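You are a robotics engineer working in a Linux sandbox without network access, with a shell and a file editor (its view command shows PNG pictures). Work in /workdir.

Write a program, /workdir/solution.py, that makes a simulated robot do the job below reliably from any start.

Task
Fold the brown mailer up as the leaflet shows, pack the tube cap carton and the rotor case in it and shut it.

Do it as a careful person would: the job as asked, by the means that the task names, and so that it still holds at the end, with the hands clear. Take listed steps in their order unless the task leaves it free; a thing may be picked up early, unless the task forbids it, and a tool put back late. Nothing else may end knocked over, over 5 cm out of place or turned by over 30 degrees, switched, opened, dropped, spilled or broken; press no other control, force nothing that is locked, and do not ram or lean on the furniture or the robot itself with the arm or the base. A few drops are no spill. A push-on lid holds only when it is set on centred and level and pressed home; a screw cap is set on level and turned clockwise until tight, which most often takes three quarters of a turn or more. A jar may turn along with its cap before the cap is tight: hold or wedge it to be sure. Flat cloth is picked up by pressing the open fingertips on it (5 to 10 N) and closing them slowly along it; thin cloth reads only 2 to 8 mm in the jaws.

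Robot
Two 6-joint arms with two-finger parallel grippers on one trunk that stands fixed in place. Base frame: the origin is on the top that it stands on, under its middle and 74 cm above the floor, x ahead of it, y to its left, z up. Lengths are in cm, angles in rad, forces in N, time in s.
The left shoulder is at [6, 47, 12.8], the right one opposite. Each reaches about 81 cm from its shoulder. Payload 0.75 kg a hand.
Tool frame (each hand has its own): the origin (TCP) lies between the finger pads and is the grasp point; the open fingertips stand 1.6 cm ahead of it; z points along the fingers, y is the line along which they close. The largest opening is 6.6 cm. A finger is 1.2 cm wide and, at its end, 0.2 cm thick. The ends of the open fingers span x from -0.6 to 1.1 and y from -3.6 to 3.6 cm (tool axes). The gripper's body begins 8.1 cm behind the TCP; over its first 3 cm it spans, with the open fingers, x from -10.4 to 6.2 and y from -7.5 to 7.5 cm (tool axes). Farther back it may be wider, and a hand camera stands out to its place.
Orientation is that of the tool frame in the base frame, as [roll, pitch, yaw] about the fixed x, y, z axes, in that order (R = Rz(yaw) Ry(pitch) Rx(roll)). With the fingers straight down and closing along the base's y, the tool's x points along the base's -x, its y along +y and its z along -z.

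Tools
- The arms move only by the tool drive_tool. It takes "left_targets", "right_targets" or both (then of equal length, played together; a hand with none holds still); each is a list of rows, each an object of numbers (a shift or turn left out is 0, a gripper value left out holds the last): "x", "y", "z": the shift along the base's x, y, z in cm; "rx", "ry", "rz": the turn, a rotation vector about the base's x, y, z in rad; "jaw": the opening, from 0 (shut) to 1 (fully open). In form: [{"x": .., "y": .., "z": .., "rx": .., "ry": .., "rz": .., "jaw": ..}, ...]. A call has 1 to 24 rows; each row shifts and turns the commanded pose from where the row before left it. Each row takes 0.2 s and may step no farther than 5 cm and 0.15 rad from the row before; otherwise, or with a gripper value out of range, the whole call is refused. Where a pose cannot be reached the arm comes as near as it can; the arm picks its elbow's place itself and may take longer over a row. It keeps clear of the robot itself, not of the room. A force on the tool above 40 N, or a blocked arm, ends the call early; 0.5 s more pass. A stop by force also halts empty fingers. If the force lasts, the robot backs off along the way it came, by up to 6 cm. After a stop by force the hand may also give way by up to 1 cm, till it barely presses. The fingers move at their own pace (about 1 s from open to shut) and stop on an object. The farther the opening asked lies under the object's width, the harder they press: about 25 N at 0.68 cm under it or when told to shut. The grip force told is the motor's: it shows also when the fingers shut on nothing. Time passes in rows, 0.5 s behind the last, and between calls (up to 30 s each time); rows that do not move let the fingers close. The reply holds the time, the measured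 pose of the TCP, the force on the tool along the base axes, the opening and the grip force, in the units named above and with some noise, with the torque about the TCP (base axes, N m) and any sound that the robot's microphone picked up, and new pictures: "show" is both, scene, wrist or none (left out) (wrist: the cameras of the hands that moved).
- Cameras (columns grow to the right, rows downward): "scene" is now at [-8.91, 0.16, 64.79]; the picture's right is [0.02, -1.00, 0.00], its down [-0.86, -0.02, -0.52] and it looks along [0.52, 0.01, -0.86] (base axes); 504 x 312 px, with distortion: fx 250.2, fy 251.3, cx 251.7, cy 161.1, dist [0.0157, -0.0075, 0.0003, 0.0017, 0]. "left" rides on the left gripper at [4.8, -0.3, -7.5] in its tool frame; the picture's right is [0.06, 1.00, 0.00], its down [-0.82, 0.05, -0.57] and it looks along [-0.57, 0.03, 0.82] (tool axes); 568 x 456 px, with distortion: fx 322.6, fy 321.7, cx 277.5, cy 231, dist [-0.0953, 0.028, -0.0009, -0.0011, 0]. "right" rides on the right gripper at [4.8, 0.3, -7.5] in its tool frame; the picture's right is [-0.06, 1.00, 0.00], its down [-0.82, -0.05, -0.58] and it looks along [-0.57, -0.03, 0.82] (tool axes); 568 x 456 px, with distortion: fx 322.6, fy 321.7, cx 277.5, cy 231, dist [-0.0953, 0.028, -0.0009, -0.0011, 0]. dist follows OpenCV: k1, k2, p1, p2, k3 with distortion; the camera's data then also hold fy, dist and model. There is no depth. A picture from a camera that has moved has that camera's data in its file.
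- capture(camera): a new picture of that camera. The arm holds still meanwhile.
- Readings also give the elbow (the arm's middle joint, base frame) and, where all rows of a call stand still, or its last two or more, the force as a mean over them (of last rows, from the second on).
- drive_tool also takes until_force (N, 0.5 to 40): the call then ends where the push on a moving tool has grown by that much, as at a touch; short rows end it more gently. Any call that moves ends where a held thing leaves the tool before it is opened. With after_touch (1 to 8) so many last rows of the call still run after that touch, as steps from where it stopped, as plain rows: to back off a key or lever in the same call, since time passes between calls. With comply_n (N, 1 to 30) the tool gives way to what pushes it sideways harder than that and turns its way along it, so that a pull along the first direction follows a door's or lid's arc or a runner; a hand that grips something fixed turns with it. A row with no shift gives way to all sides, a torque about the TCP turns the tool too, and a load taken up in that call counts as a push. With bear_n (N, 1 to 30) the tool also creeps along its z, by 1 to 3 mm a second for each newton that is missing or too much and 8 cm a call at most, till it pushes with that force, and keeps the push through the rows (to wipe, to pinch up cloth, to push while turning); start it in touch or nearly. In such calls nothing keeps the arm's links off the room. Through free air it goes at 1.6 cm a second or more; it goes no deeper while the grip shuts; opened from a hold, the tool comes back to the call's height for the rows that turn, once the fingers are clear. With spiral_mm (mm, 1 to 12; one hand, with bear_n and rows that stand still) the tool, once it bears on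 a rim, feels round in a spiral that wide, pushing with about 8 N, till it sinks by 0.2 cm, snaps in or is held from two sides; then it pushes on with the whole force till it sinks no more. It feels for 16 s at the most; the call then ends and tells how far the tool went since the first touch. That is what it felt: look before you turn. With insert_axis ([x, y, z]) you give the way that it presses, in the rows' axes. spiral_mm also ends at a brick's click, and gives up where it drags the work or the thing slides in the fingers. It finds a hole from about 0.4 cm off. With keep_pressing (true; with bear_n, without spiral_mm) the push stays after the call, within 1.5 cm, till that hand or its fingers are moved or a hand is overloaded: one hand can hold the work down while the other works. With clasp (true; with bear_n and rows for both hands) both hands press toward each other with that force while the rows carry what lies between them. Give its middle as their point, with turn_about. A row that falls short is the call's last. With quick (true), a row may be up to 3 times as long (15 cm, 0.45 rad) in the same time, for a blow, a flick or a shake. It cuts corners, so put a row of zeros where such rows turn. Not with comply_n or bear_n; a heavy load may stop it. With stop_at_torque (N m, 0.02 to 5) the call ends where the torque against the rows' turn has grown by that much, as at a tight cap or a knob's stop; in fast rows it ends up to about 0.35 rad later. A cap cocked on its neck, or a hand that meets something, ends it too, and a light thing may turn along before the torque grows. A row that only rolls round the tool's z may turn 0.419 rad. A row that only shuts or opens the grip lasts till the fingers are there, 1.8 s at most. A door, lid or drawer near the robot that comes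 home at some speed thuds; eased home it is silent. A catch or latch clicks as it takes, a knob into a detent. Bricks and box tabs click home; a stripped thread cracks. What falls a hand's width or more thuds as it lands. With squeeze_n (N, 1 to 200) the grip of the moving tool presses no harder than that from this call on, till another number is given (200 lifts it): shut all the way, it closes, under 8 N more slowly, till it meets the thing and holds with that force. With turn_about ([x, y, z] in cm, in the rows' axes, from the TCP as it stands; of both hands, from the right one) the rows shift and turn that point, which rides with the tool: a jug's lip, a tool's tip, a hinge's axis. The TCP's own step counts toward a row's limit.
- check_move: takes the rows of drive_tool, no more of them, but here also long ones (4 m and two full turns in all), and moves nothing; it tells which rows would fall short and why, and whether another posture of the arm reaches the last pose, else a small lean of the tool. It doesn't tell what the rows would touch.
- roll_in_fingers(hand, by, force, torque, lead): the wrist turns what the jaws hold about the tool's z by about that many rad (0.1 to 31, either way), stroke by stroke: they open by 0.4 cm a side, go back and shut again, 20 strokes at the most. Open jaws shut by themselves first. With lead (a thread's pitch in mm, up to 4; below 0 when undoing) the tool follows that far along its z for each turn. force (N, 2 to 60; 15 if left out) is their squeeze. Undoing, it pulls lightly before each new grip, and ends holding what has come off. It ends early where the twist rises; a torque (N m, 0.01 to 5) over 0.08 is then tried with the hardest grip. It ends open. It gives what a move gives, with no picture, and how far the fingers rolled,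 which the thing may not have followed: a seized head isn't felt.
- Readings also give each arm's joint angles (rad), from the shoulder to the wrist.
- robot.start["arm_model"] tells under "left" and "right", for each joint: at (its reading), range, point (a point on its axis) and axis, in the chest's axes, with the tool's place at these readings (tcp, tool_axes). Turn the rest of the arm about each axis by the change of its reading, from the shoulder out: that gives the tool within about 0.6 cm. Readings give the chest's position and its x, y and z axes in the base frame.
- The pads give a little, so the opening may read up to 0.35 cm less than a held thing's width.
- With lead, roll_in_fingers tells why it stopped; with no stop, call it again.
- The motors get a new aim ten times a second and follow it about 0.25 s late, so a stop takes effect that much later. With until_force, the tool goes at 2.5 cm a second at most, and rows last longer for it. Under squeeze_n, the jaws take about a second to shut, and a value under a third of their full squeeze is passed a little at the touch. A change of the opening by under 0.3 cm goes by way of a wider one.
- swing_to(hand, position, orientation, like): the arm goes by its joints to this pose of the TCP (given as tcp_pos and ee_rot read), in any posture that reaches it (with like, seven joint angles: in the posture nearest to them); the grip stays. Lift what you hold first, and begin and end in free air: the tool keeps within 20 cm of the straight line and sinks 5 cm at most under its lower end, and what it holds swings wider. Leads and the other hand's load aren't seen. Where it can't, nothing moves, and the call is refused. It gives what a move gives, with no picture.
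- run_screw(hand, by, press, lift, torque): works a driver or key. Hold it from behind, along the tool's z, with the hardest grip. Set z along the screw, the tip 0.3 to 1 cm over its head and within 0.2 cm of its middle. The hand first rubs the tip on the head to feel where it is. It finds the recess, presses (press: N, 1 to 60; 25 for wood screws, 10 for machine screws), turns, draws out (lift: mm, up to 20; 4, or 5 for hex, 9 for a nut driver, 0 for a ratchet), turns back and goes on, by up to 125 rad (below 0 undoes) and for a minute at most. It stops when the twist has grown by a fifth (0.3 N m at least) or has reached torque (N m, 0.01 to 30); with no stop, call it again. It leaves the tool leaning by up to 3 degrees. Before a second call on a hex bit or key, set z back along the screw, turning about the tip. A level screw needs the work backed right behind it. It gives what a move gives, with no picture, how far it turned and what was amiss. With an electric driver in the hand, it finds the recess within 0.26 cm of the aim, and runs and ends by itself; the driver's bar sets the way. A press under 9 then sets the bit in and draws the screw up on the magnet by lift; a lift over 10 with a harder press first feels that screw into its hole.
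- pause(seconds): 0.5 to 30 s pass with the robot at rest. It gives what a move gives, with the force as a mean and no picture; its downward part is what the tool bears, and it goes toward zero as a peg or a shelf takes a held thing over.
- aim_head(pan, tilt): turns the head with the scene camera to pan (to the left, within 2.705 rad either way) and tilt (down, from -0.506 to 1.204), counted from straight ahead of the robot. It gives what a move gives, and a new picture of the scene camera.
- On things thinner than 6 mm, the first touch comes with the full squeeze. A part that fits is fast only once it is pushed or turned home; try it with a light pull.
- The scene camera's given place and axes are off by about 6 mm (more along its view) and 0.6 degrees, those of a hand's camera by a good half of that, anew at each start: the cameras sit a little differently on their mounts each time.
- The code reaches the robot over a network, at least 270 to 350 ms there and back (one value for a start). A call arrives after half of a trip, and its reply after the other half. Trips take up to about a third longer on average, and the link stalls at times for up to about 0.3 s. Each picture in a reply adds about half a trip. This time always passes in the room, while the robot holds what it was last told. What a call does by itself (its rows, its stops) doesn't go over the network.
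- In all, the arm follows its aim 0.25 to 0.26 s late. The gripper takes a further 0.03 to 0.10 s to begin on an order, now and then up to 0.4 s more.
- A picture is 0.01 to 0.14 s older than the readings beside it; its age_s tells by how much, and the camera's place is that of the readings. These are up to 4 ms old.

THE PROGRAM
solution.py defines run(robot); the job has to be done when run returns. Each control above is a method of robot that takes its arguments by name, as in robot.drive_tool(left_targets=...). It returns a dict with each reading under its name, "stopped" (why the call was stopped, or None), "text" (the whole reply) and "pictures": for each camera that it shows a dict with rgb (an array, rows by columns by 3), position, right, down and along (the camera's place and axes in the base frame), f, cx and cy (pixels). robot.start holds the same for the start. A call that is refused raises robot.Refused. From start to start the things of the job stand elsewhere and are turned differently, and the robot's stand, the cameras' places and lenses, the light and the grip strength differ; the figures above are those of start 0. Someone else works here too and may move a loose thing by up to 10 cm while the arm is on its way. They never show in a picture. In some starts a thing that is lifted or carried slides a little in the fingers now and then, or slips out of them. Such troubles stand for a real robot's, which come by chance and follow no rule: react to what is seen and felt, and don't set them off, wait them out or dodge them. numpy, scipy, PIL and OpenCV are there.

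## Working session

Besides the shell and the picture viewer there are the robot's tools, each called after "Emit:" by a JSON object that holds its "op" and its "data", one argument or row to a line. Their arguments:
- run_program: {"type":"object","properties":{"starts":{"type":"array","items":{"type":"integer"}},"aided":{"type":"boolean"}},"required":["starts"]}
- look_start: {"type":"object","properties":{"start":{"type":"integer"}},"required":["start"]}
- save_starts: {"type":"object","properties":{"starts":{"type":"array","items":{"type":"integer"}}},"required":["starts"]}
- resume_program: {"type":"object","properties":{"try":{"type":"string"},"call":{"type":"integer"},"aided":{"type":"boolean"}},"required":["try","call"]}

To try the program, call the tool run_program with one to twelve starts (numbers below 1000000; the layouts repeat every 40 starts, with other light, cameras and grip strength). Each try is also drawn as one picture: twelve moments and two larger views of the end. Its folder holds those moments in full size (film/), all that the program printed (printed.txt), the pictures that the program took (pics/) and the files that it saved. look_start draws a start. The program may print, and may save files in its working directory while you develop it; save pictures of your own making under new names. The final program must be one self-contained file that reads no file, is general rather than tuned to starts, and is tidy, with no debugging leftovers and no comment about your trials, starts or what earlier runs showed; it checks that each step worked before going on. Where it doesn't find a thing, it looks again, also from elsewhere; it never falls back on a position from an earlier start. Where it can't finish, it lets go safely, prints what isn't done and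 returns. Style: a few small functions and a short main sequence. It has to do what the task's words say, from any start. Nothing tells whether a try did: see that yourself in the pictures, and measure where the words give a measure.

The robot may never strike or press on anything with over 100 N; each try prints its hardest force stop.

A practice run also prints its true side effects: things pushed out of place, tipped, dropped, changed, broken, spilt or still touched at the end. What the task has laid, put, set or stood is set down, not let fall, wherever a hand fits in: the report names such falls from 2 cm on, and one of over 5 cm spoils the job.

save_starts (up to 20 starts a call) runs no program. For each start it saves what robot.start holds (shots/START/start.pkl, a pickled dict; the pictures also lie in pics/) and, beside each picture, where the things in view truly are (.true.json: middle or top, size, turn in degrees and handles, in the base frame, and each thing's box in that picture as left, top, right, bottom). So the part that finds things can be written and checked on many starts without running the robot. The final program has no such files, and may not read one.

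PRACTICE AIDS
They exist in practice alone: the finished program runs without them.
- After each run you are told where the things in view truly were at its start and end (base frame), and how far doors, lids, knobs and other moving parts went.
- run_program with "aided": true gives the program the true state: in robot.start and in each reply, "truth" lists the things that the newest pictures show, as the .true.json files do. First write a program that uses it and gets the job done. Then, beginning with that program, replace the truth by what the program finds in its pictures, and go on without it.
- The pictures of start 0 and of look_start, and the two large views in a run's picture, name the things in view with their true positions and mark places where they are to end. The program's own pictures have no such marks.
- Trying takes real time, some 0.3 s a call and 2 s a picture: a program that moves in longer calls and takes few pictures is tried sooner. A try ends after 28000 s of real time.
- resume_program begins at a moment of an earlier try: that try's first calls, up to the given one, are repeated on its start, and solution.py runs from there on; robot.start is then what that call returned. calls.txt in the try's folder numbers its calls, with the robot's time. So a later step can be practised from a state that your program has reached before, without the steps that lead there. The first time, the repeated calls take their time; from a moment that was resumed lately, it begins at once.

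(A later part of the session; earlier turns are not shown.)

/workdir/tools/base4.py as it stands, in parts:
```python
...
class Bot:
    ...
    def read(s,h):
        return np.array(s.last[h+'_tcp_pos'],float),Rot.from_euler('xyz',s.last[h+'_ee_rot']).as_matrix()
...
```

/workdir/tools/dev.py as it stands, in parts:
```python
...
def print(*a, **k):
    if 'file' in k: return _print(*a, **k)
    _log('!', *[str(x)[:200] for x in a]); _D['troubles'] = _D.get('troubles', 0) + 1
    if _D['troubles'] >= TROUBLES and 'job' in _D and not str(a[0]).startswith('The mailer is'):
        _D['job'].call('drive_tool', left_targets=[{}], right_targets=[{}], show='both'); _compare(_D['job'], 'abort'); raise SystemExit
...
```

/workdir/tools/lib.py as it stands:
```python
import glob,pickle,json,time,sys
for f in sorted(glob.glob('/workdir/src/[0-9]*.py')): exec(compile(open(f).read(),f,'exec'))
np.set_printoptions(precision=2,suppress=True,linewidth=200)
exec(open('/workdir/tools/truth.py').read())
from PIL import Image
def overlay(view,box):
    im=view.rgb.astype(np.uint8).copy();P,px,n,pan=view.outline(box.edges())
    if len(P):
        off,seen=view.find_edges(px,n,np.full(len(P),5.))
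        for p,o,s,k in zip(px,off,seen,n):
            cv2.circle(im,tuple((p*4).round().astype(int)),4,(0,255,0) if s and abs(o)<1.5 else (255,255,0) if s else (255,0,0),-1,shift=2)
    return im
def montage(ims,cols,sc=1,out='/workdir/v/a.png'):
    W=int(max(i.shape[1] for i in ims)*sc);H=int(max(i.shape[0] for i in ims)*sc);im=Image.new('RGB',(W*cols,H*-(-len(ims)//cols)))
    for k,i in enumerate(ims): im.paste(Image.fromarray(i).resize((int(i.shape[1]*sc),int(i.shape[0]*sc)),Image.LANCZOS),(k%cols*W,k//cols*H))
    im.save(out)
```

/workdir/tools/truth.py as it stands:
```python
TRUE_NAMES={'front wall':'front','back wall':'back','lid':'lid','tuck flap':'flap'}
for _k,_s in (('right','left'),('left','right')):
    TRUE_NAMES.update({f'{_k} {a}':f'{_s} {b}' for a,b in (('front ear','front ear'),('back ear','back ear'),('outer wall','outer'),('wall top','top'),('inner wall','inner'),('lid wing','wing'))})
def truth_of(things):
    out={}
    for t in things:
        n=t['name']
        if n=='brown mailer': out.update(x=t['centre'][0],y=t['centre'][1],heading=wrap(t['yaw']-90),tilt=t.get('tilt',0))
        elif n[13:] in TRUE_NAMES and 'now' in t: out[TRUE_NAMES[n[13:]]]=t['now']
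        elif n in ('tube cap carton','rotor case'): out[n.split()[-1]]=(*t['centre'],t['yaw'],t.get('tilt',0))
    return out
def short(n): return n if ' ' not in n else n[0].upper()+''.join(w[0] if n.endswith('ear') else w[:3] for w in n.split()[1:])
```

```bash
cd /workdir; cat src/2_sight.py
```

```text
# ---------------------------------------------------------------- seeing

# What each camera's given pose may be off by: joint offsets, then shift and turn on its mount.
WRIST_DOUBT = np.r_[np.radians([1, 1, 1, 2.5, 2.5, 2.5]), [0.3] * 3, np.radians([0.4] * 3)]
CAMERA_DOUBT = np.r_[WRIST_DOUBT, WRIST_DOUBT, [0.7] * 3, np.radians([0.7] * 3)]
CAMERA_SLOTS = {'left': slice(0, 12), 'right': slice(12, 24), 'scene': slice(24, 30)}
PICTURE_DOUBT = np.r_[[0.04] * 3, np.radians([0.1] * 3)]
MOVED_BY = np.array([[True] * 3 + [fold in lineage(name) for fold in FOLDS] for name in PANELS])


def sample(image, pixels):
    """The image's values at these pixels, zero outside it."""
    flat = pixels.reshape(-1, pixels.shape[-2], 2).astype(np.float32)
    return cv2.remap(image, flat, None, cv2.INTER_LINEAR).reshape(pixels.shape[:-1] + image.shape[2:])


class View:
    """One picture, told apart into card, bright background and the dark robot."""

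    def __init__(self, camera, reply, errors, table):
        self.camera, self.lens = camera, reply['pictures'][camera]
        self.rgb = self.lens['rgb'].astype(np.float32)
        origin = np.array(self.lens['position'], float)
        axes = Rotation.from_matrix(np.column_stack([self.lens[k] for k in ('right', 'down', 'along')])).as_matrix()
        self.mount = origin, axes
        if camera in SIDE:
            self.q = read_joints(reply, camera)
            place, rotation = read_pose(reply, camera)
            self.mount = (origin - place) @ rotation, rotation.T @ axes
        self.correct(errors)
        smooth = cv2.GaussianBlur(self.rgb, (0, 0), 0.8) + 6
        tint = np.log(smooth[..., :1] / smooth[..., 1:])
        light = smooth[..., 1] / np.percentile(smooth[::4, ::4, 1], 90)
        if camera not in table:
            table[camera] = self.table_tint(tint, light)
        self.tint, self.light = tint - table[camera], light
        redder, warmer = np.moveaxis(self.tint, -1, 0)
        self.card = ((warmer > 0.21) & (redder > np.interp(warmer, [0.25, 0.4], [0.09, 0.03]))).astype(np.float32)
        self.clear = (1 - self.card) * (light > np.select([warmer < -0.07, redder < 0.03], [0.55, 0.27], 0.42))

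    def table_tint(self, tint, light):
        """The colour of the table, which is the greenest of the bright things at its level."""
        ground = np.stack(np.meshgrid(np.arange(-5, 30), np.arange(-40, 40), [0]), -1).reshape(-1, 3)
        pixels = self.project(ground)
        tints = sample(tint, pixels)[self.shows(pixels) & (sample(light, pixels) > 0.6)]
        return np.median(tints[tints[:, 0] < np.percentile(tints[:, 0], 10) + 0.06], axis=0)

    def correct(self, errors):
        """Put the camera where these errors say it is, and note how each of them moves it."""
        error = errors[CAMERA_SLOTS[self.camera]]
        origin, axes = self.mount
        twists = []
        if self.camera in SIDE:
            place, rotation, points, joints = chain(self.camera, self.q + error[:6])
            origin, axes = place + rotation @ origin, rotation @ axes
            twists = [np.hstack([joints, np.cross(points, joints)])]
        self.origin, self.axes = origin + axes @ error[-6:-3], axes @ spin(error[-3:])
        self.twists = np.vstack(twists + [np.hstack([0 * axes, axes.T]),
                                          np.hstack([axes.T, np.cross(self.origin, axes.T)])])

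    def project(self, points):
        """The pixels of points in the base frame; far outside the picture for those behind the lens."""
        seen = (points - self.origin) @ self.axes
        x, y = (np.clip(seen[..., i] / np.maximum(seen[..., 2], 1), -3, 3) for i in (0, 1))
        k1, k2, p1, p2, _ = self.lens['dist']
        r2 = x * x + y * y
        gain = 1 + k1 * np.minimum(r2, 2) + k2 * np.minimum(r2, 2) ** 2
        column = self.lens['f'] * (x * gain + 2 * p1 * x * y + p2 * (r2 + 2 * x * x)) + self.lens['cx']
        row = self.lens['fy'] * (y * gain + 2 * p2 * x * y + p1 * (r2 + 2 * y * y)) + self.lens['cy']
        return np.where(seen[..., 2:] > 1, np.stack([column, row], -1), -1e5)

    def shows(self, pixels, margin=2):
        return np.all((pixels > margin) & (pixels < np.array(self.rgb.shape[1::-1]) - 1 - margin), axis=-1)

    def silhouette(self, edges):
        mask = np.zeros(self.card.shape, np.uint8)
        slabs = [np.vstack([points + HALF_CARD * normal, points - HALF_CARD * normal]) for points, _, normal in edges]
        for pixels in np.split(self.project(np.vstack(slabs)), np.cumsum([len(slab) for slab in slabs])[:-1]):
            pixels = pixels[pixels[:, 0] > -1e4]
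            if len(pixels) > 2:
                cv2.fillConvexPoly(mask, cv2.convexHull((pixels * 8).astype(np.int32)), 1, shift=3)
        return mask

    def cover(self, edges):
        """How many square cm of card, and of background, show where the mailer is believed to be."""
        mask = self.silhouette(edges)
        scale = (norm(20 * U - self.origin) / self.lens['f']) ** 2
        return np.array([cv2.mean(kind, mask)[0] for kind in (self.card, self.clear)]) * cv2.countNonZero(mask) * scale

    def outline(self, edges):
        """The edge points that stand against the background: place, pixel, outward direction and panel."""
        points, directions = (np.vstack([edge[i] for edge in edges] * 2) for i in (0, 1))
        panels = np.concatenate([[i] * len(edge[0]) for i, edge in enumerate(edges)] * 2)
        normals = np.array([edge[2] for edge in edges])[panels] * HALF_CARD
        pixels = self.project(points)
        along = self.project(points + 0.1 * directions) - pixels
        length = norm(along, axis=1, keepdims=True)
        outward = along[:, ::-1] * [1, -1] / (length + 1e-9) * np.repeat([1, -1], len(points) // 2)[:, None]
        points = points + normals * np.sign(np.sum((self.project(points + normals) - pixels) * outward, 1))[:, None]
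        pixels = self.project(points)
        beyond = sample(self.silhouette(edges), pixels[:, None] + np.array([[2.5], [4], [7]]) * outward[:, None])
        free = ~beyond.any(1) & (length[:, 0] > 0.12) & self.shows(pixels, 8)
        return points[free], pixels[free], outward[free], panels[free]

    def find_edges(self, pixels, outward, reach):
        """How far outward from each pixel the card truly ends, and whether it was seen to."""
        steps = np.arange(-int(reach.max()) - 8, int(reach.max()) + 9.)
        lines = pixels[:, None] + steps[:, None] * outward[:, None]
        aside = 1.5 * outward[:, None, ::-1] * [1, -1]
        colour = sum(sample(self.rgb, lines + k * aside) for k in (-1, 0, 1)) / 3
        contrast = norm(np.gradient(colour, axis=1), axis=2)
        inside = np.roll(uniform_filter1d(sample(self.card, lines), 5, axis=1), 3, 1)
        outside = np.roll(uniform_filter1d(sample(self.clear, lines), 5, axis=1), -4, 1)
        peak = (contrast >= np.roll(contrast, 1, 1)) & (contrast > np.roll(contrast, -1, 1))
        near = abs(steps) <= reach[:, None]
        score = contrast * (peak & near & (inside > 0.35) & (outside > 0.85)) / (1 + (steps / reach[:, None]) ** 2)
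        rows, best = np.arange(len(pixels)), np.clip(score.argmax(1), 1, len(steps) - 2)
        before, top, after = (contrast[rows, best + k] for k in (-1, 0, 1))
        return steps[best] + 0.5 * (before - after) / (before - 2 * top + after - 1e-6), score.max(1) > 3


class Sight:
    """A Kalman filter for the cameras' errors and the mailer's state, fed with the mailer's outline."""

    def __init__(self, box):
        self.box, self.table = box, {}
        self.slots = {name: len(CAMERA_DOUBT) + i for i, name in enumerate(box.state)}
        self.errors = self.covariance = None

    def views(self, reply):
        """The reply's pictures, with the scene camera's last."""
        return [View(camera, reply, self.errors, self.table) for camera in sorted(reply['pictures'])]

    def doubt(self, names, amount):
        for name in names:
            self.covariance[self.slots[name], self.slots[name]] += amount ** 2

    def doubt_place(self, amount):
        self.doubt('xy', amount)
        self.doubt(['heading'], 4 * amount)

    def evidence(self, view, narrowing):
        """The normal equations that one picture gives for the whole state."""
        points, pixels, outward, panels = view.outline(self.box.edges())
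        if len(points) < 8:
            return 0 * self.covariance, 0 * self.covariance[0]
        slope = np.stack([np.sum((view.project(points + 0.01 * axis) - pixels) * outward, 1) for axis in (U, V, Z)], 1)
        wrench = 100 * np.hstack([np.cross(points, slope), slope])
        rows = np.zeros((len(points), len(self.covariance)))
        rows[:, CAMERA_SLOTS[view.camera]] = -wrench @ view.twists.T
        rows[:, len(self.errors):] = wrench @ self.box.twists().T * MOVED_BY[panels]
        noise = np.hypot(0.7, 0.05 * norm(wrench[:, 3:], axis=1))
        spread = np.sqrt(np.sum(rows @ self.covariance * rows, 1))
        reach = np.minimum(3 * spread, 60) * narrowing + 3 * noise
        offset, seen = view.find_edges(pixels, outward, reach)
        weight = seen / (noise ** 2 + (reach - 3 * noise) ** 2 / 9) / (1 + (offset / (0.4 * reach)) ** 2)
        shake = wrench @ view.twists[-6:].T * PICTURE_DOUBT
        weighted = weight[:, None] * shake
        left = rows.T * weight - rows.T @ weighted @ np.linalg.solve(np.eye(6) + shake.T @ weighted, weighted.T)
        return left @ rows, left @ offset

    def fit(self, views):
        """Bring the estimate into line with the mailer's outline in these pictures."""
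        prior = now = np.r_[self.errors, list(self.box.state.values())]
        for narrowing in (1, 0.7, 0.45, 0.25, 0.12, 0.05, 0, 0):
            for view in views:
                view.correct(self.errors)
            information, pull = map(sum, zip(*[self.evidence(view, narrowing) for view in views]))
            gain = np.eye(len(now)) + self.covariance @ information
            now = now + np.linalg.solve(gain, self.covariance @ pull + prior - now)
            self.errors = now[:len(self.errors)]
            self.box.state.update(zip(self.box.state, now[len(self.errors):]))
        self.covariance = np.linalg.solve(gain, self.covariance)

    def agreement(self, views):
        """The share of card among what shows where the mailer is believed to be."""
        card, clear = sum(view.cover(self.box.edges()) for view in views)
        return (card + 1) / (card + clear + 1)

    def scan(self, views, name, values, caution=0):
        """Give one entry of the state that of these values which covers the most card."""
        believed, scores = self.box[name], {}
        for value in [believed, *values]:
            self.box.state[name] = value
            edges = self.box.edges()
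            card, clear = sum(view.cover(edges) for view in views)
            scores[value] = card - clear - caution * (clear + 0.3 * min(abs(value - believed), 30))
        self.box.state[name] = max(scores, key=scores.get)
        return max(scores.values())

    def settle(self, views, strides=(2, 1, 0.5)):
        """Shift and turn the estimate till it covers the card."""
        for stride in strides:
            for name, size in (('x', stride), ('y', stride), ('heading', 4 * stride)):
                score = self.scan(views, name, self.box[name] + size * np.array([-1, 1]))
        return score

    def locate(self, views):
        """Search the whole table for a place where the mailer covers more card than it does now."""
        box, scene = self.box, views[-1]
        pixels = scene.project(np.stack(np.meshgrid(np.arange(-20, 61), np.arange(-30, 31), 0, indexing='ij'), -1)[:, :, 0])
        seen = sample(scene.card - scene.clear, pixels)
        found, guesses = [(self.settle(views) + 10, box['x'], box['y'], box['heading'])], []
        for heading in range(-180, 180, 12):
            box.set(x=20, y=0, heading=heading)
            shape = sample(scene.silhouette(box.edges()), pixels).astype(np.float32)
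            match = cv2.filter2D(seen, -1, shape, borderType=cv2.BORDER_CONSTANT)[24:57, 10:51]
            x, y = np.unravel_index(match.argmax(), match.shape)
            guesses.append((match.max(), x + 4., y - 20., heading))
        for _, x, y, heading in sorted(guesses)[-4:]:
            box.set(x=x, y=y, heading=heading)
            found.append((self.settle(views), box['x'], box['y'], box['heading']))
        box.set(**dict(zip(('x', 'y', 'heading'), max(found)[1:])))
        self.doubt_place(1.5)

    def calibrate(self, shots):
        """Learn the cameras' errors from several sets of views of the flat blank; tell whether they agree."""
        self.errors = np.zeros(len(CAMERA_DOUBT))
        self.covariance = np.diag(np.r_[CAMERA_DOUBT, np.zeros(len(self.box.state))] ** 2)
        usual = np.inf
        for *wrists, scene in shots:
            if self.agreement([scene]) < usual - 0.04:
                self.locate([scene])
                self.fit([scene])
            self.fit(wrists)
            scene.correct(self.errors)
            usual = self.agreement([scene])
        return min(usual, self.agreement(wrists)) > 0.8

    def refit(self, views, folds, amount):
        """Fit the mailer alone, with a doubt of `amount` cm in its place and most of all in these folds."""
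        self.covariance = 0 * self.covariance
        self.doubt_place(amount)
        self.doubt(['front', 'back', 'lid', 'flap', 'left wing', 'right wing'], 3 * amount)
        self.doubt(folds, 12 * amount)
        self.fit(views)

    def follow(self, views, folds):
        """Measure the mailer after a step that may have moved it, and left these folds at any angle."""
        if self.agreement(views) < 0.88:
            self.locate(views)
        for _ in range(2):
            for name in folds:
                self.scan(views, name, np.arange(-48, 130, 6), caution=1)
            self.settle(views)
        self.refit(views, folds, 0.5)
        for side in SIDE:
            if self.box.latched(side):
                self.box.set(side, outer=90, top=90, inner=90, front_ear=90, back_ear=90)

    def glance(self, views, folds):
        if self.agreement(views) < 0.62:
            raise Trouble('the mailer is not where it was')
        self.refit(views, folds, 0.25)
```

```bash
cd /workdir; for r in 068_start33 068_start37; do echo "#### $r"; awk '/^== 11/{p=1} /^== 13/{p=0} p' runs/$r/log.txt | grep -vE "item" | cut -c1-230 | sed -E 's/<roll_side//' | head -24; done;  awk '/^== 12/{p=1} /^== 13/{p=0} p' runs/068_start33/log.txt | cut -c1-230
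```

```text
#### 068_start33
== 11 roll_side right from call 317 t=1021 clock 04:12:10
318 1025s approach<hold l[0. 7.9 13.2] lag[-0.1 0. -0.1] F5 w6.00 
   #128 glance 0.98 at 26.0,-0.3,-1 agree 0.99 clear 5 err -0.63,-0.10,-0.4
319 1028s hold<hold_side l[-0. 7.9 6.2] lag[-0.2 0.1 0.1] F15 w6.00 
320 1029s hold<hold_side l[-0. 7.9 6.2] lag[-0.2 0.1 0.1] F21 w6.00 
321 1031s approach r[1.6 -18.2 13.9] lag[0. -0. 0.] F3 w6.60 
322 1034s approach r[-0. -17.2 10.7] lag[0. -0.1 -0. ] F2 w6.60 
   #129 glance 0.98 at 26.1,-0.2,-1 agree 0.98 clear 7 err -0.54,0.13,-0.2
323 1037s roll_side r[-0. -9.8 7.1] lag[0. -0.1 -0. ] F5 w6.00 
     spy Rfe=82 Rbe=82 Rout=53 Rtop=72 Rinn=22
324 1040s roll_side r[-0. -6.3 5.2] lag[0.1 0.6 2.3] F33 w5.23 
     spy Rfe=97 Rbe=97 Rout=91 Rtop=88 Rinn=17
325 1041s roll_side r[-0. -6.3 5.2] lag[0.1 0.6 2.3] F33 w5.23 
     spy
326 1043s roll_side r[0. -6.2 3.3] lag[0.2 0.6 4.3] F8 w5.30 stopped in row 4 (right hand): the force on the tool passed its limit at 40 N (the readings are from after the stop); the commanded pose is now the measured one
     spy Rfe=100 Rbe=100 Rtop=82
! roll_side (right): stopped in row 4 (right hand): the force on the tool passed its limit at 40 N (the readings are from after the stop); the commanded pose is now the measured one.
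327 1045s release<let_go l[-0.2 9.6 13.7] lag[-0. 0.1 -0.3] F3 w6.60 
328 1047s release<let_go r[0.1 -7.1 15.2] lag[-0.1 -0. -0.3] F3 w6.60 
329 1049s swing<route 
330 1051s swing<route 
331 1053s look_from<survey l[2.5 21.2 19. ] lag[-0.3 0.2 -0.4] F3 w6.60 r[3.4 -20.8 19. ] lag[-0. 0. -0.1] F5 w6.60 
   #134 follow 0.84 at 26.0,1.3,-0 agree 0.95 clear 57 err -0.54,0.09,-0.1 Rfe=81 Rbe=81 Rout=50 Rtop=58
332 1057s approach<hold l[0. 7.9 13.2] lag[-0.1 -0.4 0.2] F2 w6.00 
#### 068_start37
== 11 roll_side right from call 318 t=877 clock 04:09:54
319 881s approach<hold l[0. 7.9 13.2] lag[0.2 -0.2 0.1] F5 w5.98 
   #127 glance 0.98 at 25.8,-0.0,-5 agree 0.99 clear 7 err 0.35,-0.14,0.3 Ltop=83(+7) Linn=96(-6) Rinn=15(-6)
320 884s hold<hold_side l[-0. 7.9 6.2] lag[-0. 0.1 0.1] F17 w5.98 
321 885s hold<hold_side l[-0. 7.9 6.2] lag[-0. 0.1 0.1] F21 w5.98 
322 887s approach r[2.1 -18.2 13.8] lag[-0. 0.2 0. ] F2 w6.56 
323 890s approach r[-0. -17.3 10.7] lag[-0.1 0.1 -0.1] F3 w6.56 
   #128 glance 0.97 at 25.9,0.2,-5 agree 0.98 clear 8 err 0.35,0.07,0.3 Ltop=83(+7) Linn=96(-6) Rinn=15(-6)
324 893s roll_side r[-0. -9.9 7.1] lag[0. 0.1 -0. ] F6 w5.95 
     spy Rfe=83 Rbe=83 Rout=58 Rtop=68 Rinn=22
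325 895s roll_side r[0. -6.3 5.2] lag[0. 0.5 2.1] F31 w5.28 
     spy Rfe=135 Rbe=135 Rout=94 Rtop=55 Rinn=20
326 896s roll_side r[0. -6.3 5.2] lag[0.1 0.6 2.1] F32 w5.31 
     spy Rfe=146 Rbe=146
327 898s roll_side r[-0. -6.2 3.3] lag[0.3 0.7 4.1] F5 w5.34 stopped in row 4 (right hand): the force on the tool passed its limit at 40 N (the readings are from after the stop); the commanded pose is now the measured one
     spy Rfe=126 Rbe=126
! roll_side (right): stopped in row 4 (right hand): the force on the tool passed its limit at 40 N (the readings are from after the stop); the commanded pose is now the measured one.
328 901s release<let_go l[0.1 9.6 13.8] lag[-0.1 -0.1 -0.3] F4 w6.59 
329 903s release<let_go r[0.2 -7. 15. ] lag[-0.1 -0.1 -0.3] F4 w6.56 
330 904s swing<route 
331 907s swing<route 
332 908s look_from<survey l[1.4 21. 19. ] lag[-0.1 0.1 -0.1] F4 w6.59 r[4.9 -20.8 19. ] lag[-0.1 -0.1 -0.1] F4 w6.56 
   #133 follow 0.77 at 25.9,4.0,-1 agree 0.93 clear 79 err 0.40,-0.04,0.2 Ltop=83(+7) Linn=96(-6) Rout=51
333 912s approach<hold l[-0. 7.9 13.2] lag[-0.1 0.1 0. ] F3 w5.98 
== 12 fold_flap left from call 356 t=1113 clock 04:14:45
357 1117s approach<pinch r[6.2 -6.8 9.7] lag[0.2 0.1 -0.1] F6 w3.00 
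   #152 glance 0.98 at 26.1,1.1,-1 agree 0.98 clear 8 err -0.47,0.10,-0.8
358 1119s pinch<pinch_front r[5.5 -2.8 4. ] lag[0.1 -0. 0.1] F6 w3.00 
359 1121s grip<pinch r[5.5 -2.8 4. ] lag[0.1 0. 0.1] F5 w0.24 
360 1122s carry<hold_front r[5.1 -2.8 4. ] lag[0.1 -0.3 0.1] F9 w0.26 
361 1125s swing<route 
362 1127s approach<pinch l[-14.2 14.7 19. ] lag[-0.1 0.1 -0.1] F2 w4.99 
   #153 glance 0.62 at 26.1,1.1,-1 agree 0.62 clear 6 err -0.47,0.40,0.2 front=89(+2)
! fold_flap (left): the mailer is not where it was.
363 1128s print l[-14.2 14.7 19. ] lag[-0.1 0.1 -0.1] F2 w4.99 r[5.1 -2.8 4. ] lag[-0. -0.4 0.1] F8 w0.24 
   #154 abort at 26.1,1.1,-1 err -0.47,0.40,0.2
== end 04:15:09
```

```bash
cd /workdir; cat > tools/tr.py <<'EOF'
"""tr.py RUN a-b [folds]: the true fold angles in the snapshots"""
import sys,pickle,glob
import numpy as np
wrap=lambda d:(d+180)%360-180
exec(open('/workdir/tools/truth.py').read())
d=glob.glob(f'/workdir/runs/{sys.argv[1]}*')[0]; a,b=map(int,sys.argv[2].split('-'))
want=sys.argv[3].split(',') if len(sys.argv)>3 else None
for n in range(a,b+1):
    try: S=pickle.load(open(f'{d}/snap{n:03d}.pkl','rb'))
    except FileNotFoundError: break
    T=truth_of(S['reply'].get('truth',[]))
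    print(n,S['tag'][:18].ljust(18),*[f"{short(k)}={v:.0f}"+(f"/{S['box'][k]:.0f}" if abs(S['box'][k]-v)>3 else '') for k,v in T.items() if k in S['box'] and k not in('x','y','heading') and (not want or any(w in short(k) for w in want))])
EOF
for r in "068_start33 126-151" "068_start37 125-146" "068_start19 93-107"; do echo $r; python3 tools/tr.py $r front,back,Rfe,Rbe,Lfe,Lbe,Rout,Rtop,Rinn; done
```

```text
068_start33 126-151
126 carry<raise_side   Rtop=54/58 Rinn=8/0 Rout=45 Rfe=80 Rbe=80 back=84/92 front=84/91
127 look_from<survey   Rinn=14 Rtop=54 Rfe=79/82 Rout=36/45 Lfe=89 Rbe=77/82 Lbe=89
128 approach<hold      Lbe=89 Lfe=89 back=84 front=84 Rinn=14 Rtop=54
129 approach<roll_side Lbe=90 Lfe=90 Rinn=14 Rtop=54 back=84 front=84
130 roll_side          Rinn=22/26 Rtop=72/66 Lbe=90 Lfe=90 Rout=53/88 Rfe=82 Rbe=82
131 roll_side          Rtop=88/66 Rinn=17/26 Lbe=90 Lfe=90 Rout=91/88 Rfe=97/82 Rbe=97/82
132 roll_side          Rtop=88/66 Rinn=17/26 Lbe=90 Lfe=90 Rout=91/88 Rfe=97/82 Rbe=97/82
133 roll_side          Rtop=82 Rinn=17/92 Lbe=90 Lfe=90 Rout=91 Rfe=100/82 Rbe=100/82
134 look_from<survey   Rinn=17/11 Rtop=58 Lfe=89 Lbe=89 Rout=50/36 Rfe=81 Rbe=81
135 approach<hold      Lbe=89 Lfe=89 back=84 front=84 Rinn=17 Rtop=58
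136 approach<roll_side Lbe=90 Lfe=90 Rinn=17 Rtop=58 back=84 front=84 Rout=50
137 roll_side          Rinn=20/26 Rtop=67 Rout=67/88 Lbe=90 Lfe=90 Rfe=85 Rbe=85
138 roll_side          Rtop=69 Rinn=22/26 Rout=88 Rfe=89/82 Rbe=89/82 Lbe=90 Lfe=90 front=84
139 roll_side          Rtop=69 Rinn=22/26 Rout=89 Rfe=89/82 Rbe=89/82 Lbe=90 Lfe=90 front=84
140 roll_side          Rtop=89/80 Rinn=28/92 Rout=90 Rfe=90/82 Rbe=90/82 Lbe=90 Lfe=90 front=84
141 roll_side          Rinn=54/92 Rout=90 Rtop=91/80 Rfe=90/82 Rbe=90/82 Lbe=90 Lfe=90 front=84
142 roll_side          Rinn=71/92 Rout=90 Rtop=91/80 Rfe=90/82 Rbe=90/82 Lbe=90 Lfe=90 front=84
143 roll_side          Rinn=71/92 Rout=90 Rtop=91/80 Rfe=89/82 Rbe=89/82 Lbe=90 Lfe=90 front=84
144 latch<roll_side    Rinn=77/90 Rout=89 Rtop=88 Rfe=89/82 Rbe=89/82 Lbe=90 Lfe=90 front=84
145 latch<roll_side    Rinn=82/90 Rout=90 Rtop=83/90 Rfe=90/82 Rbe=90/82 Lbe=90 Lfe=90 front=84
146 latch<roll_side    Rinn=110/90 Rout=90 Rtop=70/90 Rfe=90/82 Rbe=90/82 Lbe=90 Lfe=90 front=84
147 latch<roll_side    Rtop=81/90 Rinn=100/90 Rout=90 Rbe=90/82 Rfe=90/82 Lbe=90 Lfe=90 back=84
148 latch<roll_side    Rout=90 Rinn=89 Rbe=89/82 Rfe=89/82 Rtop=91 Lbe=89 Lfe=89 back=84
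149 latch<roll_side    Rtop=90 Rinn=89 Rout=90 Rfe=89/82 Rbe=89/82 Lbe=89 Lfe=89
150 latch<roll_side    Rtop=90 Lbe=89 Lfe=89 Rinn=89 Rout=90 Rfe=89/82 Rbe=89/82
151 look_from<survey   Rtop=90 Lfe=89 Lbe=89 Rfe=89/82 Rout=90 Rinn=89 Rbe=89/82
068_start37 125-146
125 carry<raise_side   Rtop=53/58 Rinn=8/0 Rout=45 Rfe=79 Rbe=79 back=83/91 front=83/92
126 look_from<survey   Rinn=15 Rtop=53 Rfe=78 Rout=37/45 Lfe=89 Lbe=89 Rbe=78/81
127 approach<hold      Lfe=89 Lbe=89 front=83 back=83 Rinn=15/9 Rtop=53/56
128 approach<roll_side Lbe=90 Lfe=90 Rinn=15/9 Rtop=53/56 back=83 front=83 Rout=37
129 roll_side          Rinn=22/26 Rtop=68 Lbe=90 Rout=58/88 Lfe=90 Rfe=83 Rbe=83
130 roll_side          Rinn=20/26 Rtop=55/66 Lbe=90 Lfe=90 Rout=94/88 Rfe=135/81 Rbe=135/81
131 roll_side          Rinn=20/26 Rtop=55/66 Lbe=90 Lfe=90 Rout=95/88 Rfe=146/81 Rbe=146/81
132 roll_side          Rinn=20/92 Rtop=55/80 Lbe=90 Lfe=90 Rout=93 Rfe=126/81 Rbe=126/81
133 look_from<survey   Lfe=89 Rinn=20/9 Lbe=89 Rtop=55 Rout=51/36
134 approach<hold      Lbe=89 Lfe=89 back=83 front=83 Rinn=20
135 approach<roll_side Lbe=90 Lfe=90 Rinn=20 Rtop=55 back=83 front=83 Rout=51
136 roll_side          Rtop=62/66 Rinn=21/26 Rout=69/88 Lbe=90 Lfe=90 Rfe=85/81 Rbe=85/81
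137 roll_side          Rtop=67 Rinn=22/26 Rout=88 Rfe=89/81 Rbe=89/81 Lbe=90 Lfe=90 front=83
138 roll_side          Rtop=66 Rinn=22/26 Rout=89 Rfe=89/81 Rbe=89/81 Lbe=90 Lfe=90 front=83
139 roll_side          Rtop=85/80 Rinn=32/92 Rout=90 Rfe=90/81 Rbe=90/81 Lbe=90 Lfe=90 front=83
140 roll_side          Rinn=55/92 Rout=90 Rtop=88/80 Rfe=90/81 Rbe=90/81 Lbe=90 Lfe=90 front=83
141 roll_side          Rinn=73/92 Rout=90 Rtop=89/80 Rfe=90/81 Rbe=90/81 Lbe=91 Lfe=91 front=83
142 roll_side          Rinn=74/92 Rout=90 Rtop=89/80 Rfe=89/81 Rbe=89/81 Lbe=91 Lfe=91 front=83
143 latch<roll_side    Rinn=110/90 Rout=90 Rtop=70/90 Rfe=90/81 Rbe=90/81 Lbe=91 Lfe=91 front=83
144 latch<roll_side    Rinn=99/90 Rout=90 Rtop=81/90 Rfe=90/81 Rbe=90/81 Lbe=91 Lfe=91 front=83
145 latch<roll_side    Rtop=81/90 Lbe=91 Lfe=91 Rinn=98/90 Rout=90 Rbe=89/81 Rfe=89/81
146 look_from<survey   Lfe=89 Lbe=89 Rtop=81/90 Rfe=89/81 Rout=90
068_start19 93-107
93 carry<raise_side   Rtop=52/58 Rinn=9/0 Rout=46 Rfe=79/83 Lbe=90 Rbe=79 back=84/88 front=84/91
94 look_from<survey   Rinn=15 Rtop=52 Lfe=89 Rout=37/45 Rfe=79/83 Lbe=89 Rbe=79
95 approach<hold      Lfe=89 Lbe=89 front=84 back=84 Rinn=15 Rtop=52
96 approach<roll_side Lfe=90 Lbe=90 Rinn=15 Rtop=52 back=84 front=84
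97 roll_side          Rinn=23/26 Rtop=67 Rout=59/88 Lfe=90 Lbe=90 Rfe=83 Rbe=83
98 roll_side          Rtop=70/66 Rinn=24 Rout=87 Rfe=89/83 Rbe=89/81 Lfe=90 Lbe=90 front=84
99 roll_side          Rtop=69/66 Rinn=24 Rout=87 Rfe=89/83 Rbe=89/81 Lfe=90 Lbe=90 front=84
100 roll_side          Rtop=88/80 Rinn=31/92 Rout=90 Rfe=90/83 Rbe=90/81 Lfe=90 Lbe=90 front=84
101 roll_side          Rout=90 Rinn=58/92 Rtop=90/80 Rfe=90/83 Rbe=90/81 Lfe=90 Lbe=90 front=84
102 roll_side          Rinn=73/92 Rout=90 Rtop=90/80 Rfe=89/83 Rbe=89/81 Lfe=90 Lbe=90 front=84
103 roll_side          Rinn=74/92 Rout=89 Rtop=90/80 Rfe=89/83 Rbe=89/81 Lfe=90 Lbe=90 front=84
104 latch<roll_side    Rinn=109/90 Rout=90 Rtop=70/90 Rfe=90/83 Rbe=90/81 Lfe=90 Lbe=90 front=84
105 latch<roll_side    Rinn=100/90 Rout=90 Rtop=80/90 Rfe=90/83 Rbe=90/81 Lfe=90 Lbe=90 front=84
106 latch<roll_side    Rtop=80/90 Lfe=90 Lbe=90 Rinn=100/90 Rout=90 Rfe=89/83 Rbe=89/81
107 look_from<survey   Rtop=80/90 Lfe=89 Lbe=89 Rout=90 Rfe=89/83 Rinn=100/90 Rbe=89/81
```

```bash
cd /workdir; cat tools/show.py | head -40; python3 tools/show.py 068_start37 128rn 129rn 130rn 131rn x.7 c4; cp v/a.png v/b.png; python3 tools/show.py 068_start33 129rn 130rn 131rn 133rn x.7 c4; python3 -c "
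import cv2,numpy as np
cv2.imwrite('v/a.png',np.vstack([cv2.imread('v/b.png'),cv2.imread('v/a.png')]))"
```

```text
"""show.py RUN n[cams] ... : overlay of the belief at snapshot time; e.g. 17l 18lrs"""
exec(open('/workdir/tools/lib.py').read())
d=glob.glob(f'/workdir/runs/{sys.argv[1]}')[0];ims=[];sc=1;cols=3
for a in sys.argv[2:]:
    if a[0]=='x': sc=float(a[1:]);continue
    if a[0]=='c': cols=int(a[1:]);continue
    n,c=re.match(r'(\d+)(\w*)',a).groups();s=pickle.load(open(f'{d}/snap{int(n):03d}.pkl','rb'));b=Mailer();b.state=s['box']
    for cam in sorted(s['reply']['pictures']):
        if not c or cam[0] in c:
            v=View(cam,s['reply'],s['errors'],s['table']);im=v.rgb.astype(np.uint8) if 'n' in c else overlay(v,b);im=np.ascontiguousarray(im);cv2.putText(im,f'{n}{cam[0]}',(3,14),0,.5,(255,0,0),1);ims.append(im)
montage(ims,min(cols,len(ims)),sc)
```

View /workdir/v/a.png

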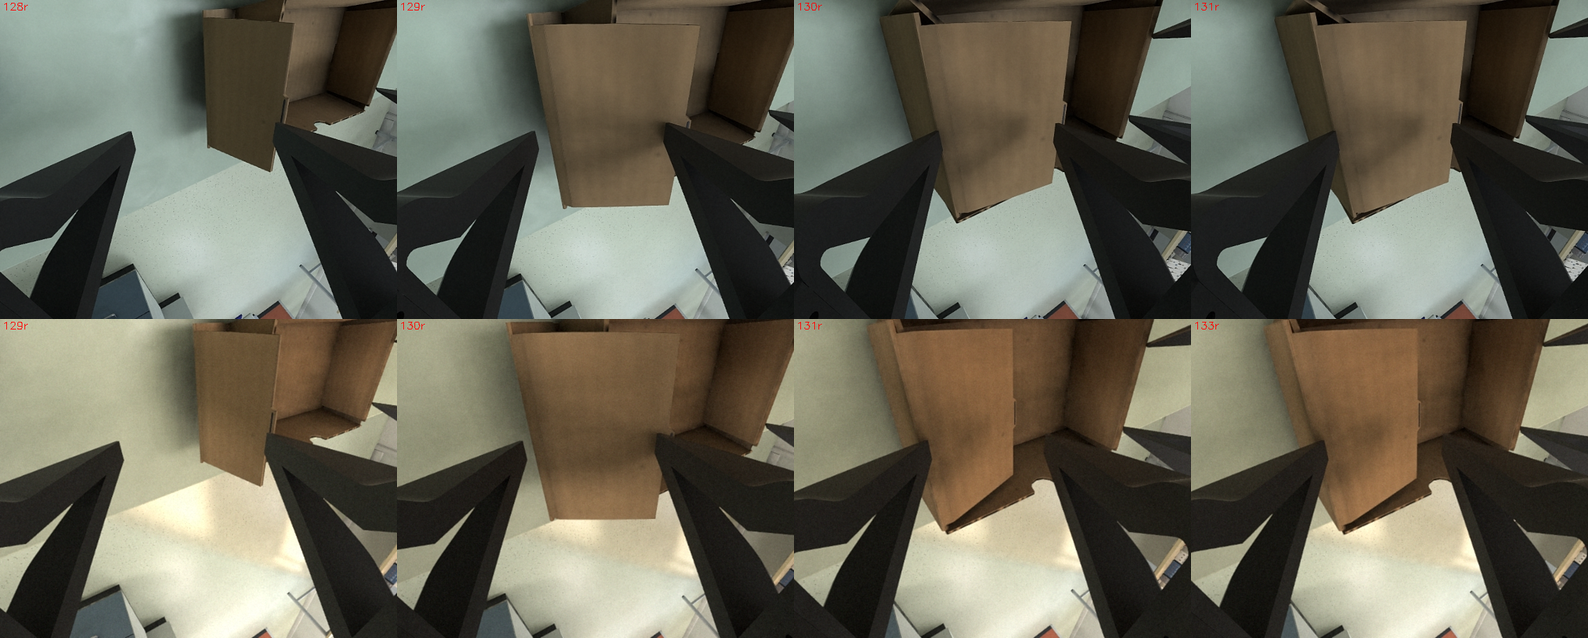

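```bash
cd /workdir; grep -n "== 12" -A9 runs/068_start19/log.txt runs/068_start37/log.txt | grep -E "glance|approach<pinch l" | cut -c1-200; python3 tools/show.py 068_start33 153l 153ln x.8 c4; cp v/a.png v/b.png; python3 tools/show.py 068_start36 41l 41ln x.8 c4; python3 -c "
import cv2,numpy as np
cv2.imwrite('v/a.png',np.vstack([cv2.imread('v/b.png'),cv2.imread('v/a.png')]))"; cat tools/dry.py | head -120
```

```text
runs/068_start19/log.txt-394-   #108 glance 1.00 at 26.6,0.7,2 agree 0.99 clear 2 err 0.23,0.31,0.7 Rtop=80(+10) Rinn=100(-10)
runs/068_start19/log.txt-399-255 769s approach<pinch l[-14.3 14.7 19. ] lag[-0.1 0. -0.1] F4 w4.95 
runs/068_start19/log.txt-400-   #109 glance 0.62 at 26.7,0.8,1 agree 0.83 clear 3 err 0.25,0.80,1.4 front=89(+2) Rtop=80(+10) Rinn=99(-9)
runs/068_start37/log.txt-544-   #147 glance 0.99 at 26.0,3.5,-1 agree 1.00 clear 1 err 0.36,-0.25,0.0 Ltop=83(+7) Rtop=81(+9) Rinn=98(-8)
"""kinematic dry run of src/*: dry.py [layout] [-v] [dx,dy,dheading offset from the station]"""
exec(open('/workdir/tools/lib.py').read())
from scipy.spatial import cKDTree
def hand_points(w):
    g=lambda x,y,z,n:np.stack(np.meshgrid(*[np.linspace(a,b,k) for (a,b),k in zip((x,y,z),n)]),-1).reshape(-1,3)
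    f=np.array([(x*(.6+.29*d),s*(w/2+y*(.2+.36*d)),1.6-d) for d in np.arange(0,7.7,.5) for x in (-1,0,1) for y in (0,1) for s in (-1,1)])
    body=np.vstack([g((-3,3),(-7.5,7.5),(-11.1,-8.1),(5,11,3)),g((3,6.2),(-2.2,2.2),(-10.5,-7.5),(3,4,3)),g((-12,-3),(-2.5,2.5),(-15,-10),(7,4,4)),g((-3,3),(-3,3),(-22,-11),(3,3,6))])
    return f,body
def panel_dist(box,name,X):
    R,t=box.place(name);L=(box.from_base(X)-t)@R;a=PANELS[name][2];d=np.roll(a,-1,0)-a
    r=L[:,None,:2]-a;k=np.clip((r*d).sum(-1)/(d*d).sum(-1),0,1);e=norm(r-k[...,None]*d,axis=-1).min(1)
    ins=(((a[:,1]>L[:,1,None])!=(a[:,1]+d[:,1]>L[:,1,None]))&(r[...,0]<d[:,0]*r[...,1]/(d[:,1]+1e-12))).sum(1)%2==1
    return np.hypot(np.where(ins,0,e),L[:,2]-.15)-.15
args=[a for a in sys.argv[1:] if a[0]!='-' or ',' in a];FAST='-f' in sys.argv
class Stub:
    class Refused(Exception): pass
    def __init__(s,start): s.start=start;s.t=0;s.calls=0;s.q={h:read_joints(start,h) for h in SIDE};s.w=dict.fromkeys(SIDE,6.6)
    def reply(s):
        r=dict(s.start);r.update(t=s.t,stopped=None,text='heard: click',pictures={});s.calls+=1
        for h,q in s.q.items():
            p,R=forward(h,q);r[h+'_tcp_pos']=p;r[h+'_ee_rot']=Rotation.from_matrix(R).as_euler('xyz');r[h+'_joint angles']=np.insert(q,2,0);r[h+'_grip_width']=max(s.w[h],HELD[h])
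        return r
    def aim_head(s,**k): return s.reply()
    def swing_to(s,hand,position,orientation,like):
        q=np.delete(like,2);check({hand:[(x,0,s.w[hand]) for x in np.linspace(s.q[hand],q,20)]},'swing');s.q[hand]=q;s.t+=3;return s.reply()
    def drive_tool(s,**kw):
        for h in SIDE:
            if h+'_targets' in kw: n=len(kw[h+'_targets']);s.q[h]=JOB.arms[h].q;s.w[h]=JOB.arms[h].jaw
        s.t+=.2*n+.9;return s.reply()
HELD=dict.fromkeys(SIDE,.25);PREV={}
def pts(h,q,w):
    p,R=forward(h,q);return [x@R.T+p for x in hand_points(max(w,HELD[h]))]
def check(plans,tag=''):
    global PREV
    A0,A1=PREV or dict(JOB.box.state),dict(JOB.box.state);PREV=A1;g=Mailer();names=[];f=sys._getframe(1)
    while f:
        if f.f_code.co_name not in ('play','move','play2','attempt','run','<module>','call','swing_to','route','<dictcomp>','<genexpr>','grip2','one'): names.append(f'{f.f_code.co_name}:{f.f_lineno}')
        f=f.f_back
    if len(plans)==1 and A0!=A1 and not FAST:
        o=OTHER[list(plans)[0]];plans={**plans,o:[(stub.q[o],0,stub.w[o])]*len(plans[OTHER[o]])}
    for h,P in plans.items():
        m={};o=OTHER[h]
        for i,(q,F,w) in enumerate(P):
            k=(i+1)/len(P);g.state={n:A0[n]+(A1[n]-A0[n])*k for n in A1};fi,body=pts(h,q,w);W=np.vstack([fi,body])
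            c={'table':body[:,2].min(),'post':np.hypot(*W.T[:2]).min()-4.5,'base':norm(W[:,:2]-shoulder(h)[:2],axis=1).min()-6,'q5':abs(q[4])*4.5+9*(tag=='swing'),'lim':10*min((q-LIMITS[:,0]).min(),(LIMITS[:,1]-q).min())}
            if not FAST:
                qo,_,wo=plans[o][min(i,len(plans[o])-1)] if o in plans else (stub.q[o],0,stub.w[o])
                c['hand']=cKDTree(np.vstack(pts(o,qo,wo))).query(W)[0].min()-.5
                for n in PANELS:
                    if g.on(n,*PANELS[n][2].mean(0))[2]>.5:
                        c['B:'+short(n)]=panel_dist(g,n,body).min()
                        if tag or names[0][:4] in ('appr','look','carr') and 'carry:' not in names[0]: c['f:'+short(n)]=panel_dist(g,n,fi).min()
            for n,x in c.items(): m[n]=min(m.get(n,99),x)
        bad={n:round(float(x),1) for n,x in m.items() if x<1}
        if bad or '-v' in sys.argv: print(f'{stub.t:.0f}',tag,'<'.join(names[:3]),h[0],str(bad).replace("'",''))
play1=Job.play
def play2(job,plans,*a,**k): check(plans);return play1(job,plans,*a,**k)
Job.play=play2
def grip2(job,hand,least=.1,most=.7,*a,**k):
    job.move(hand,Goal(jaw=0),wait=3);HELD[hand]=least+.9 if k.get('squeeze')==9.5 else most-.45;job.reply=stub.reply()
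Job.grip=grip2
row1=Arm.row
def row2(arm,q,F,jaw):
    if jaw>HELD[arm.hand]: HELD[arm.hand]=.25
    return row1(arm,q,F,jaw)
Arm.row=row2
Sight.views=lambda s,r:[None]
Sight.follow=Sight.glance=lambda *a:None
def cal(s,shots): list(shots);s.errors=np.zeros(30);JOB.box.set(x=T['x'],y=T['y'],heading=T['heading']);return True
Sight.calibrate=cal
def spot_item(v,name,near=None): return 1,(np.array([*T[name][:2],0,T[name][3]]) if near is None else near)
put1=put
def put(job,hand,name,place,*a,**k):
    print('   put',name,T[name][:2],'->',place[:2]) if name not in job.packed and place[2]==0 else None
    T[name]=(*place[:3],place[3]);return put1(job,hand,name,place,*a,**k)
pull1=pull_clear
def pull_clear(job,hand,place):
    n=min(SIZES,key=lambda n:norm(np.array(T[n][:2])-place[:2]));a=unit(min(place[:2]-COLUMNS,key=norm));print('   pull',n,place[:2]);pull1(job,hand,place);T[n]=(*(place[:2]+5.5*a),0,T[n][3])
init1=Job.__init__
def init2(job,r):
    global JOB;JOB=job;init1(job,r)
Job.__init__=init2
attempt1=attempt
def attempt(job,step,subject,least):
    if '-q' not in sys.argv: print('==',step.__name__,subject,f'{stub.t:.0f}s',stub.calls)
    if len(args)>1:
        globals()['square_up']=globals()['make_room']=lambda j:None;job.box.set(**dict(zip(('x','y','heading'),np.array([UPRIGHT_X if job.box['back']>45 else LIFTING_X if job.box['front']>61 else FLAT_X,0,0])+eval(args[1]))))
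    if '-s' in sys.argv and step is crease_front_wall: raise SystemExit
    attempt1(job,step,subject,least)
for L in (eval(f'[{args[0]}]') if args else [37]):
    start=pickle.load(open(f'/workdir/shots/{L}/start.pkl','rb'));T={}
    for c in ('left','right','scene'): T.update(truth_of(json.load(open(f'/workdir/shots/{L}/pics/000_{c}.true.json'))['things']))
    stub=Stub(start);PREV={};print('layout',L)
    try: run(stub)
    except SystemExit: pass
    if '-q' not in sys.argv: print(f'{stub.t:.0f}s',stub.calls,'calls')
```

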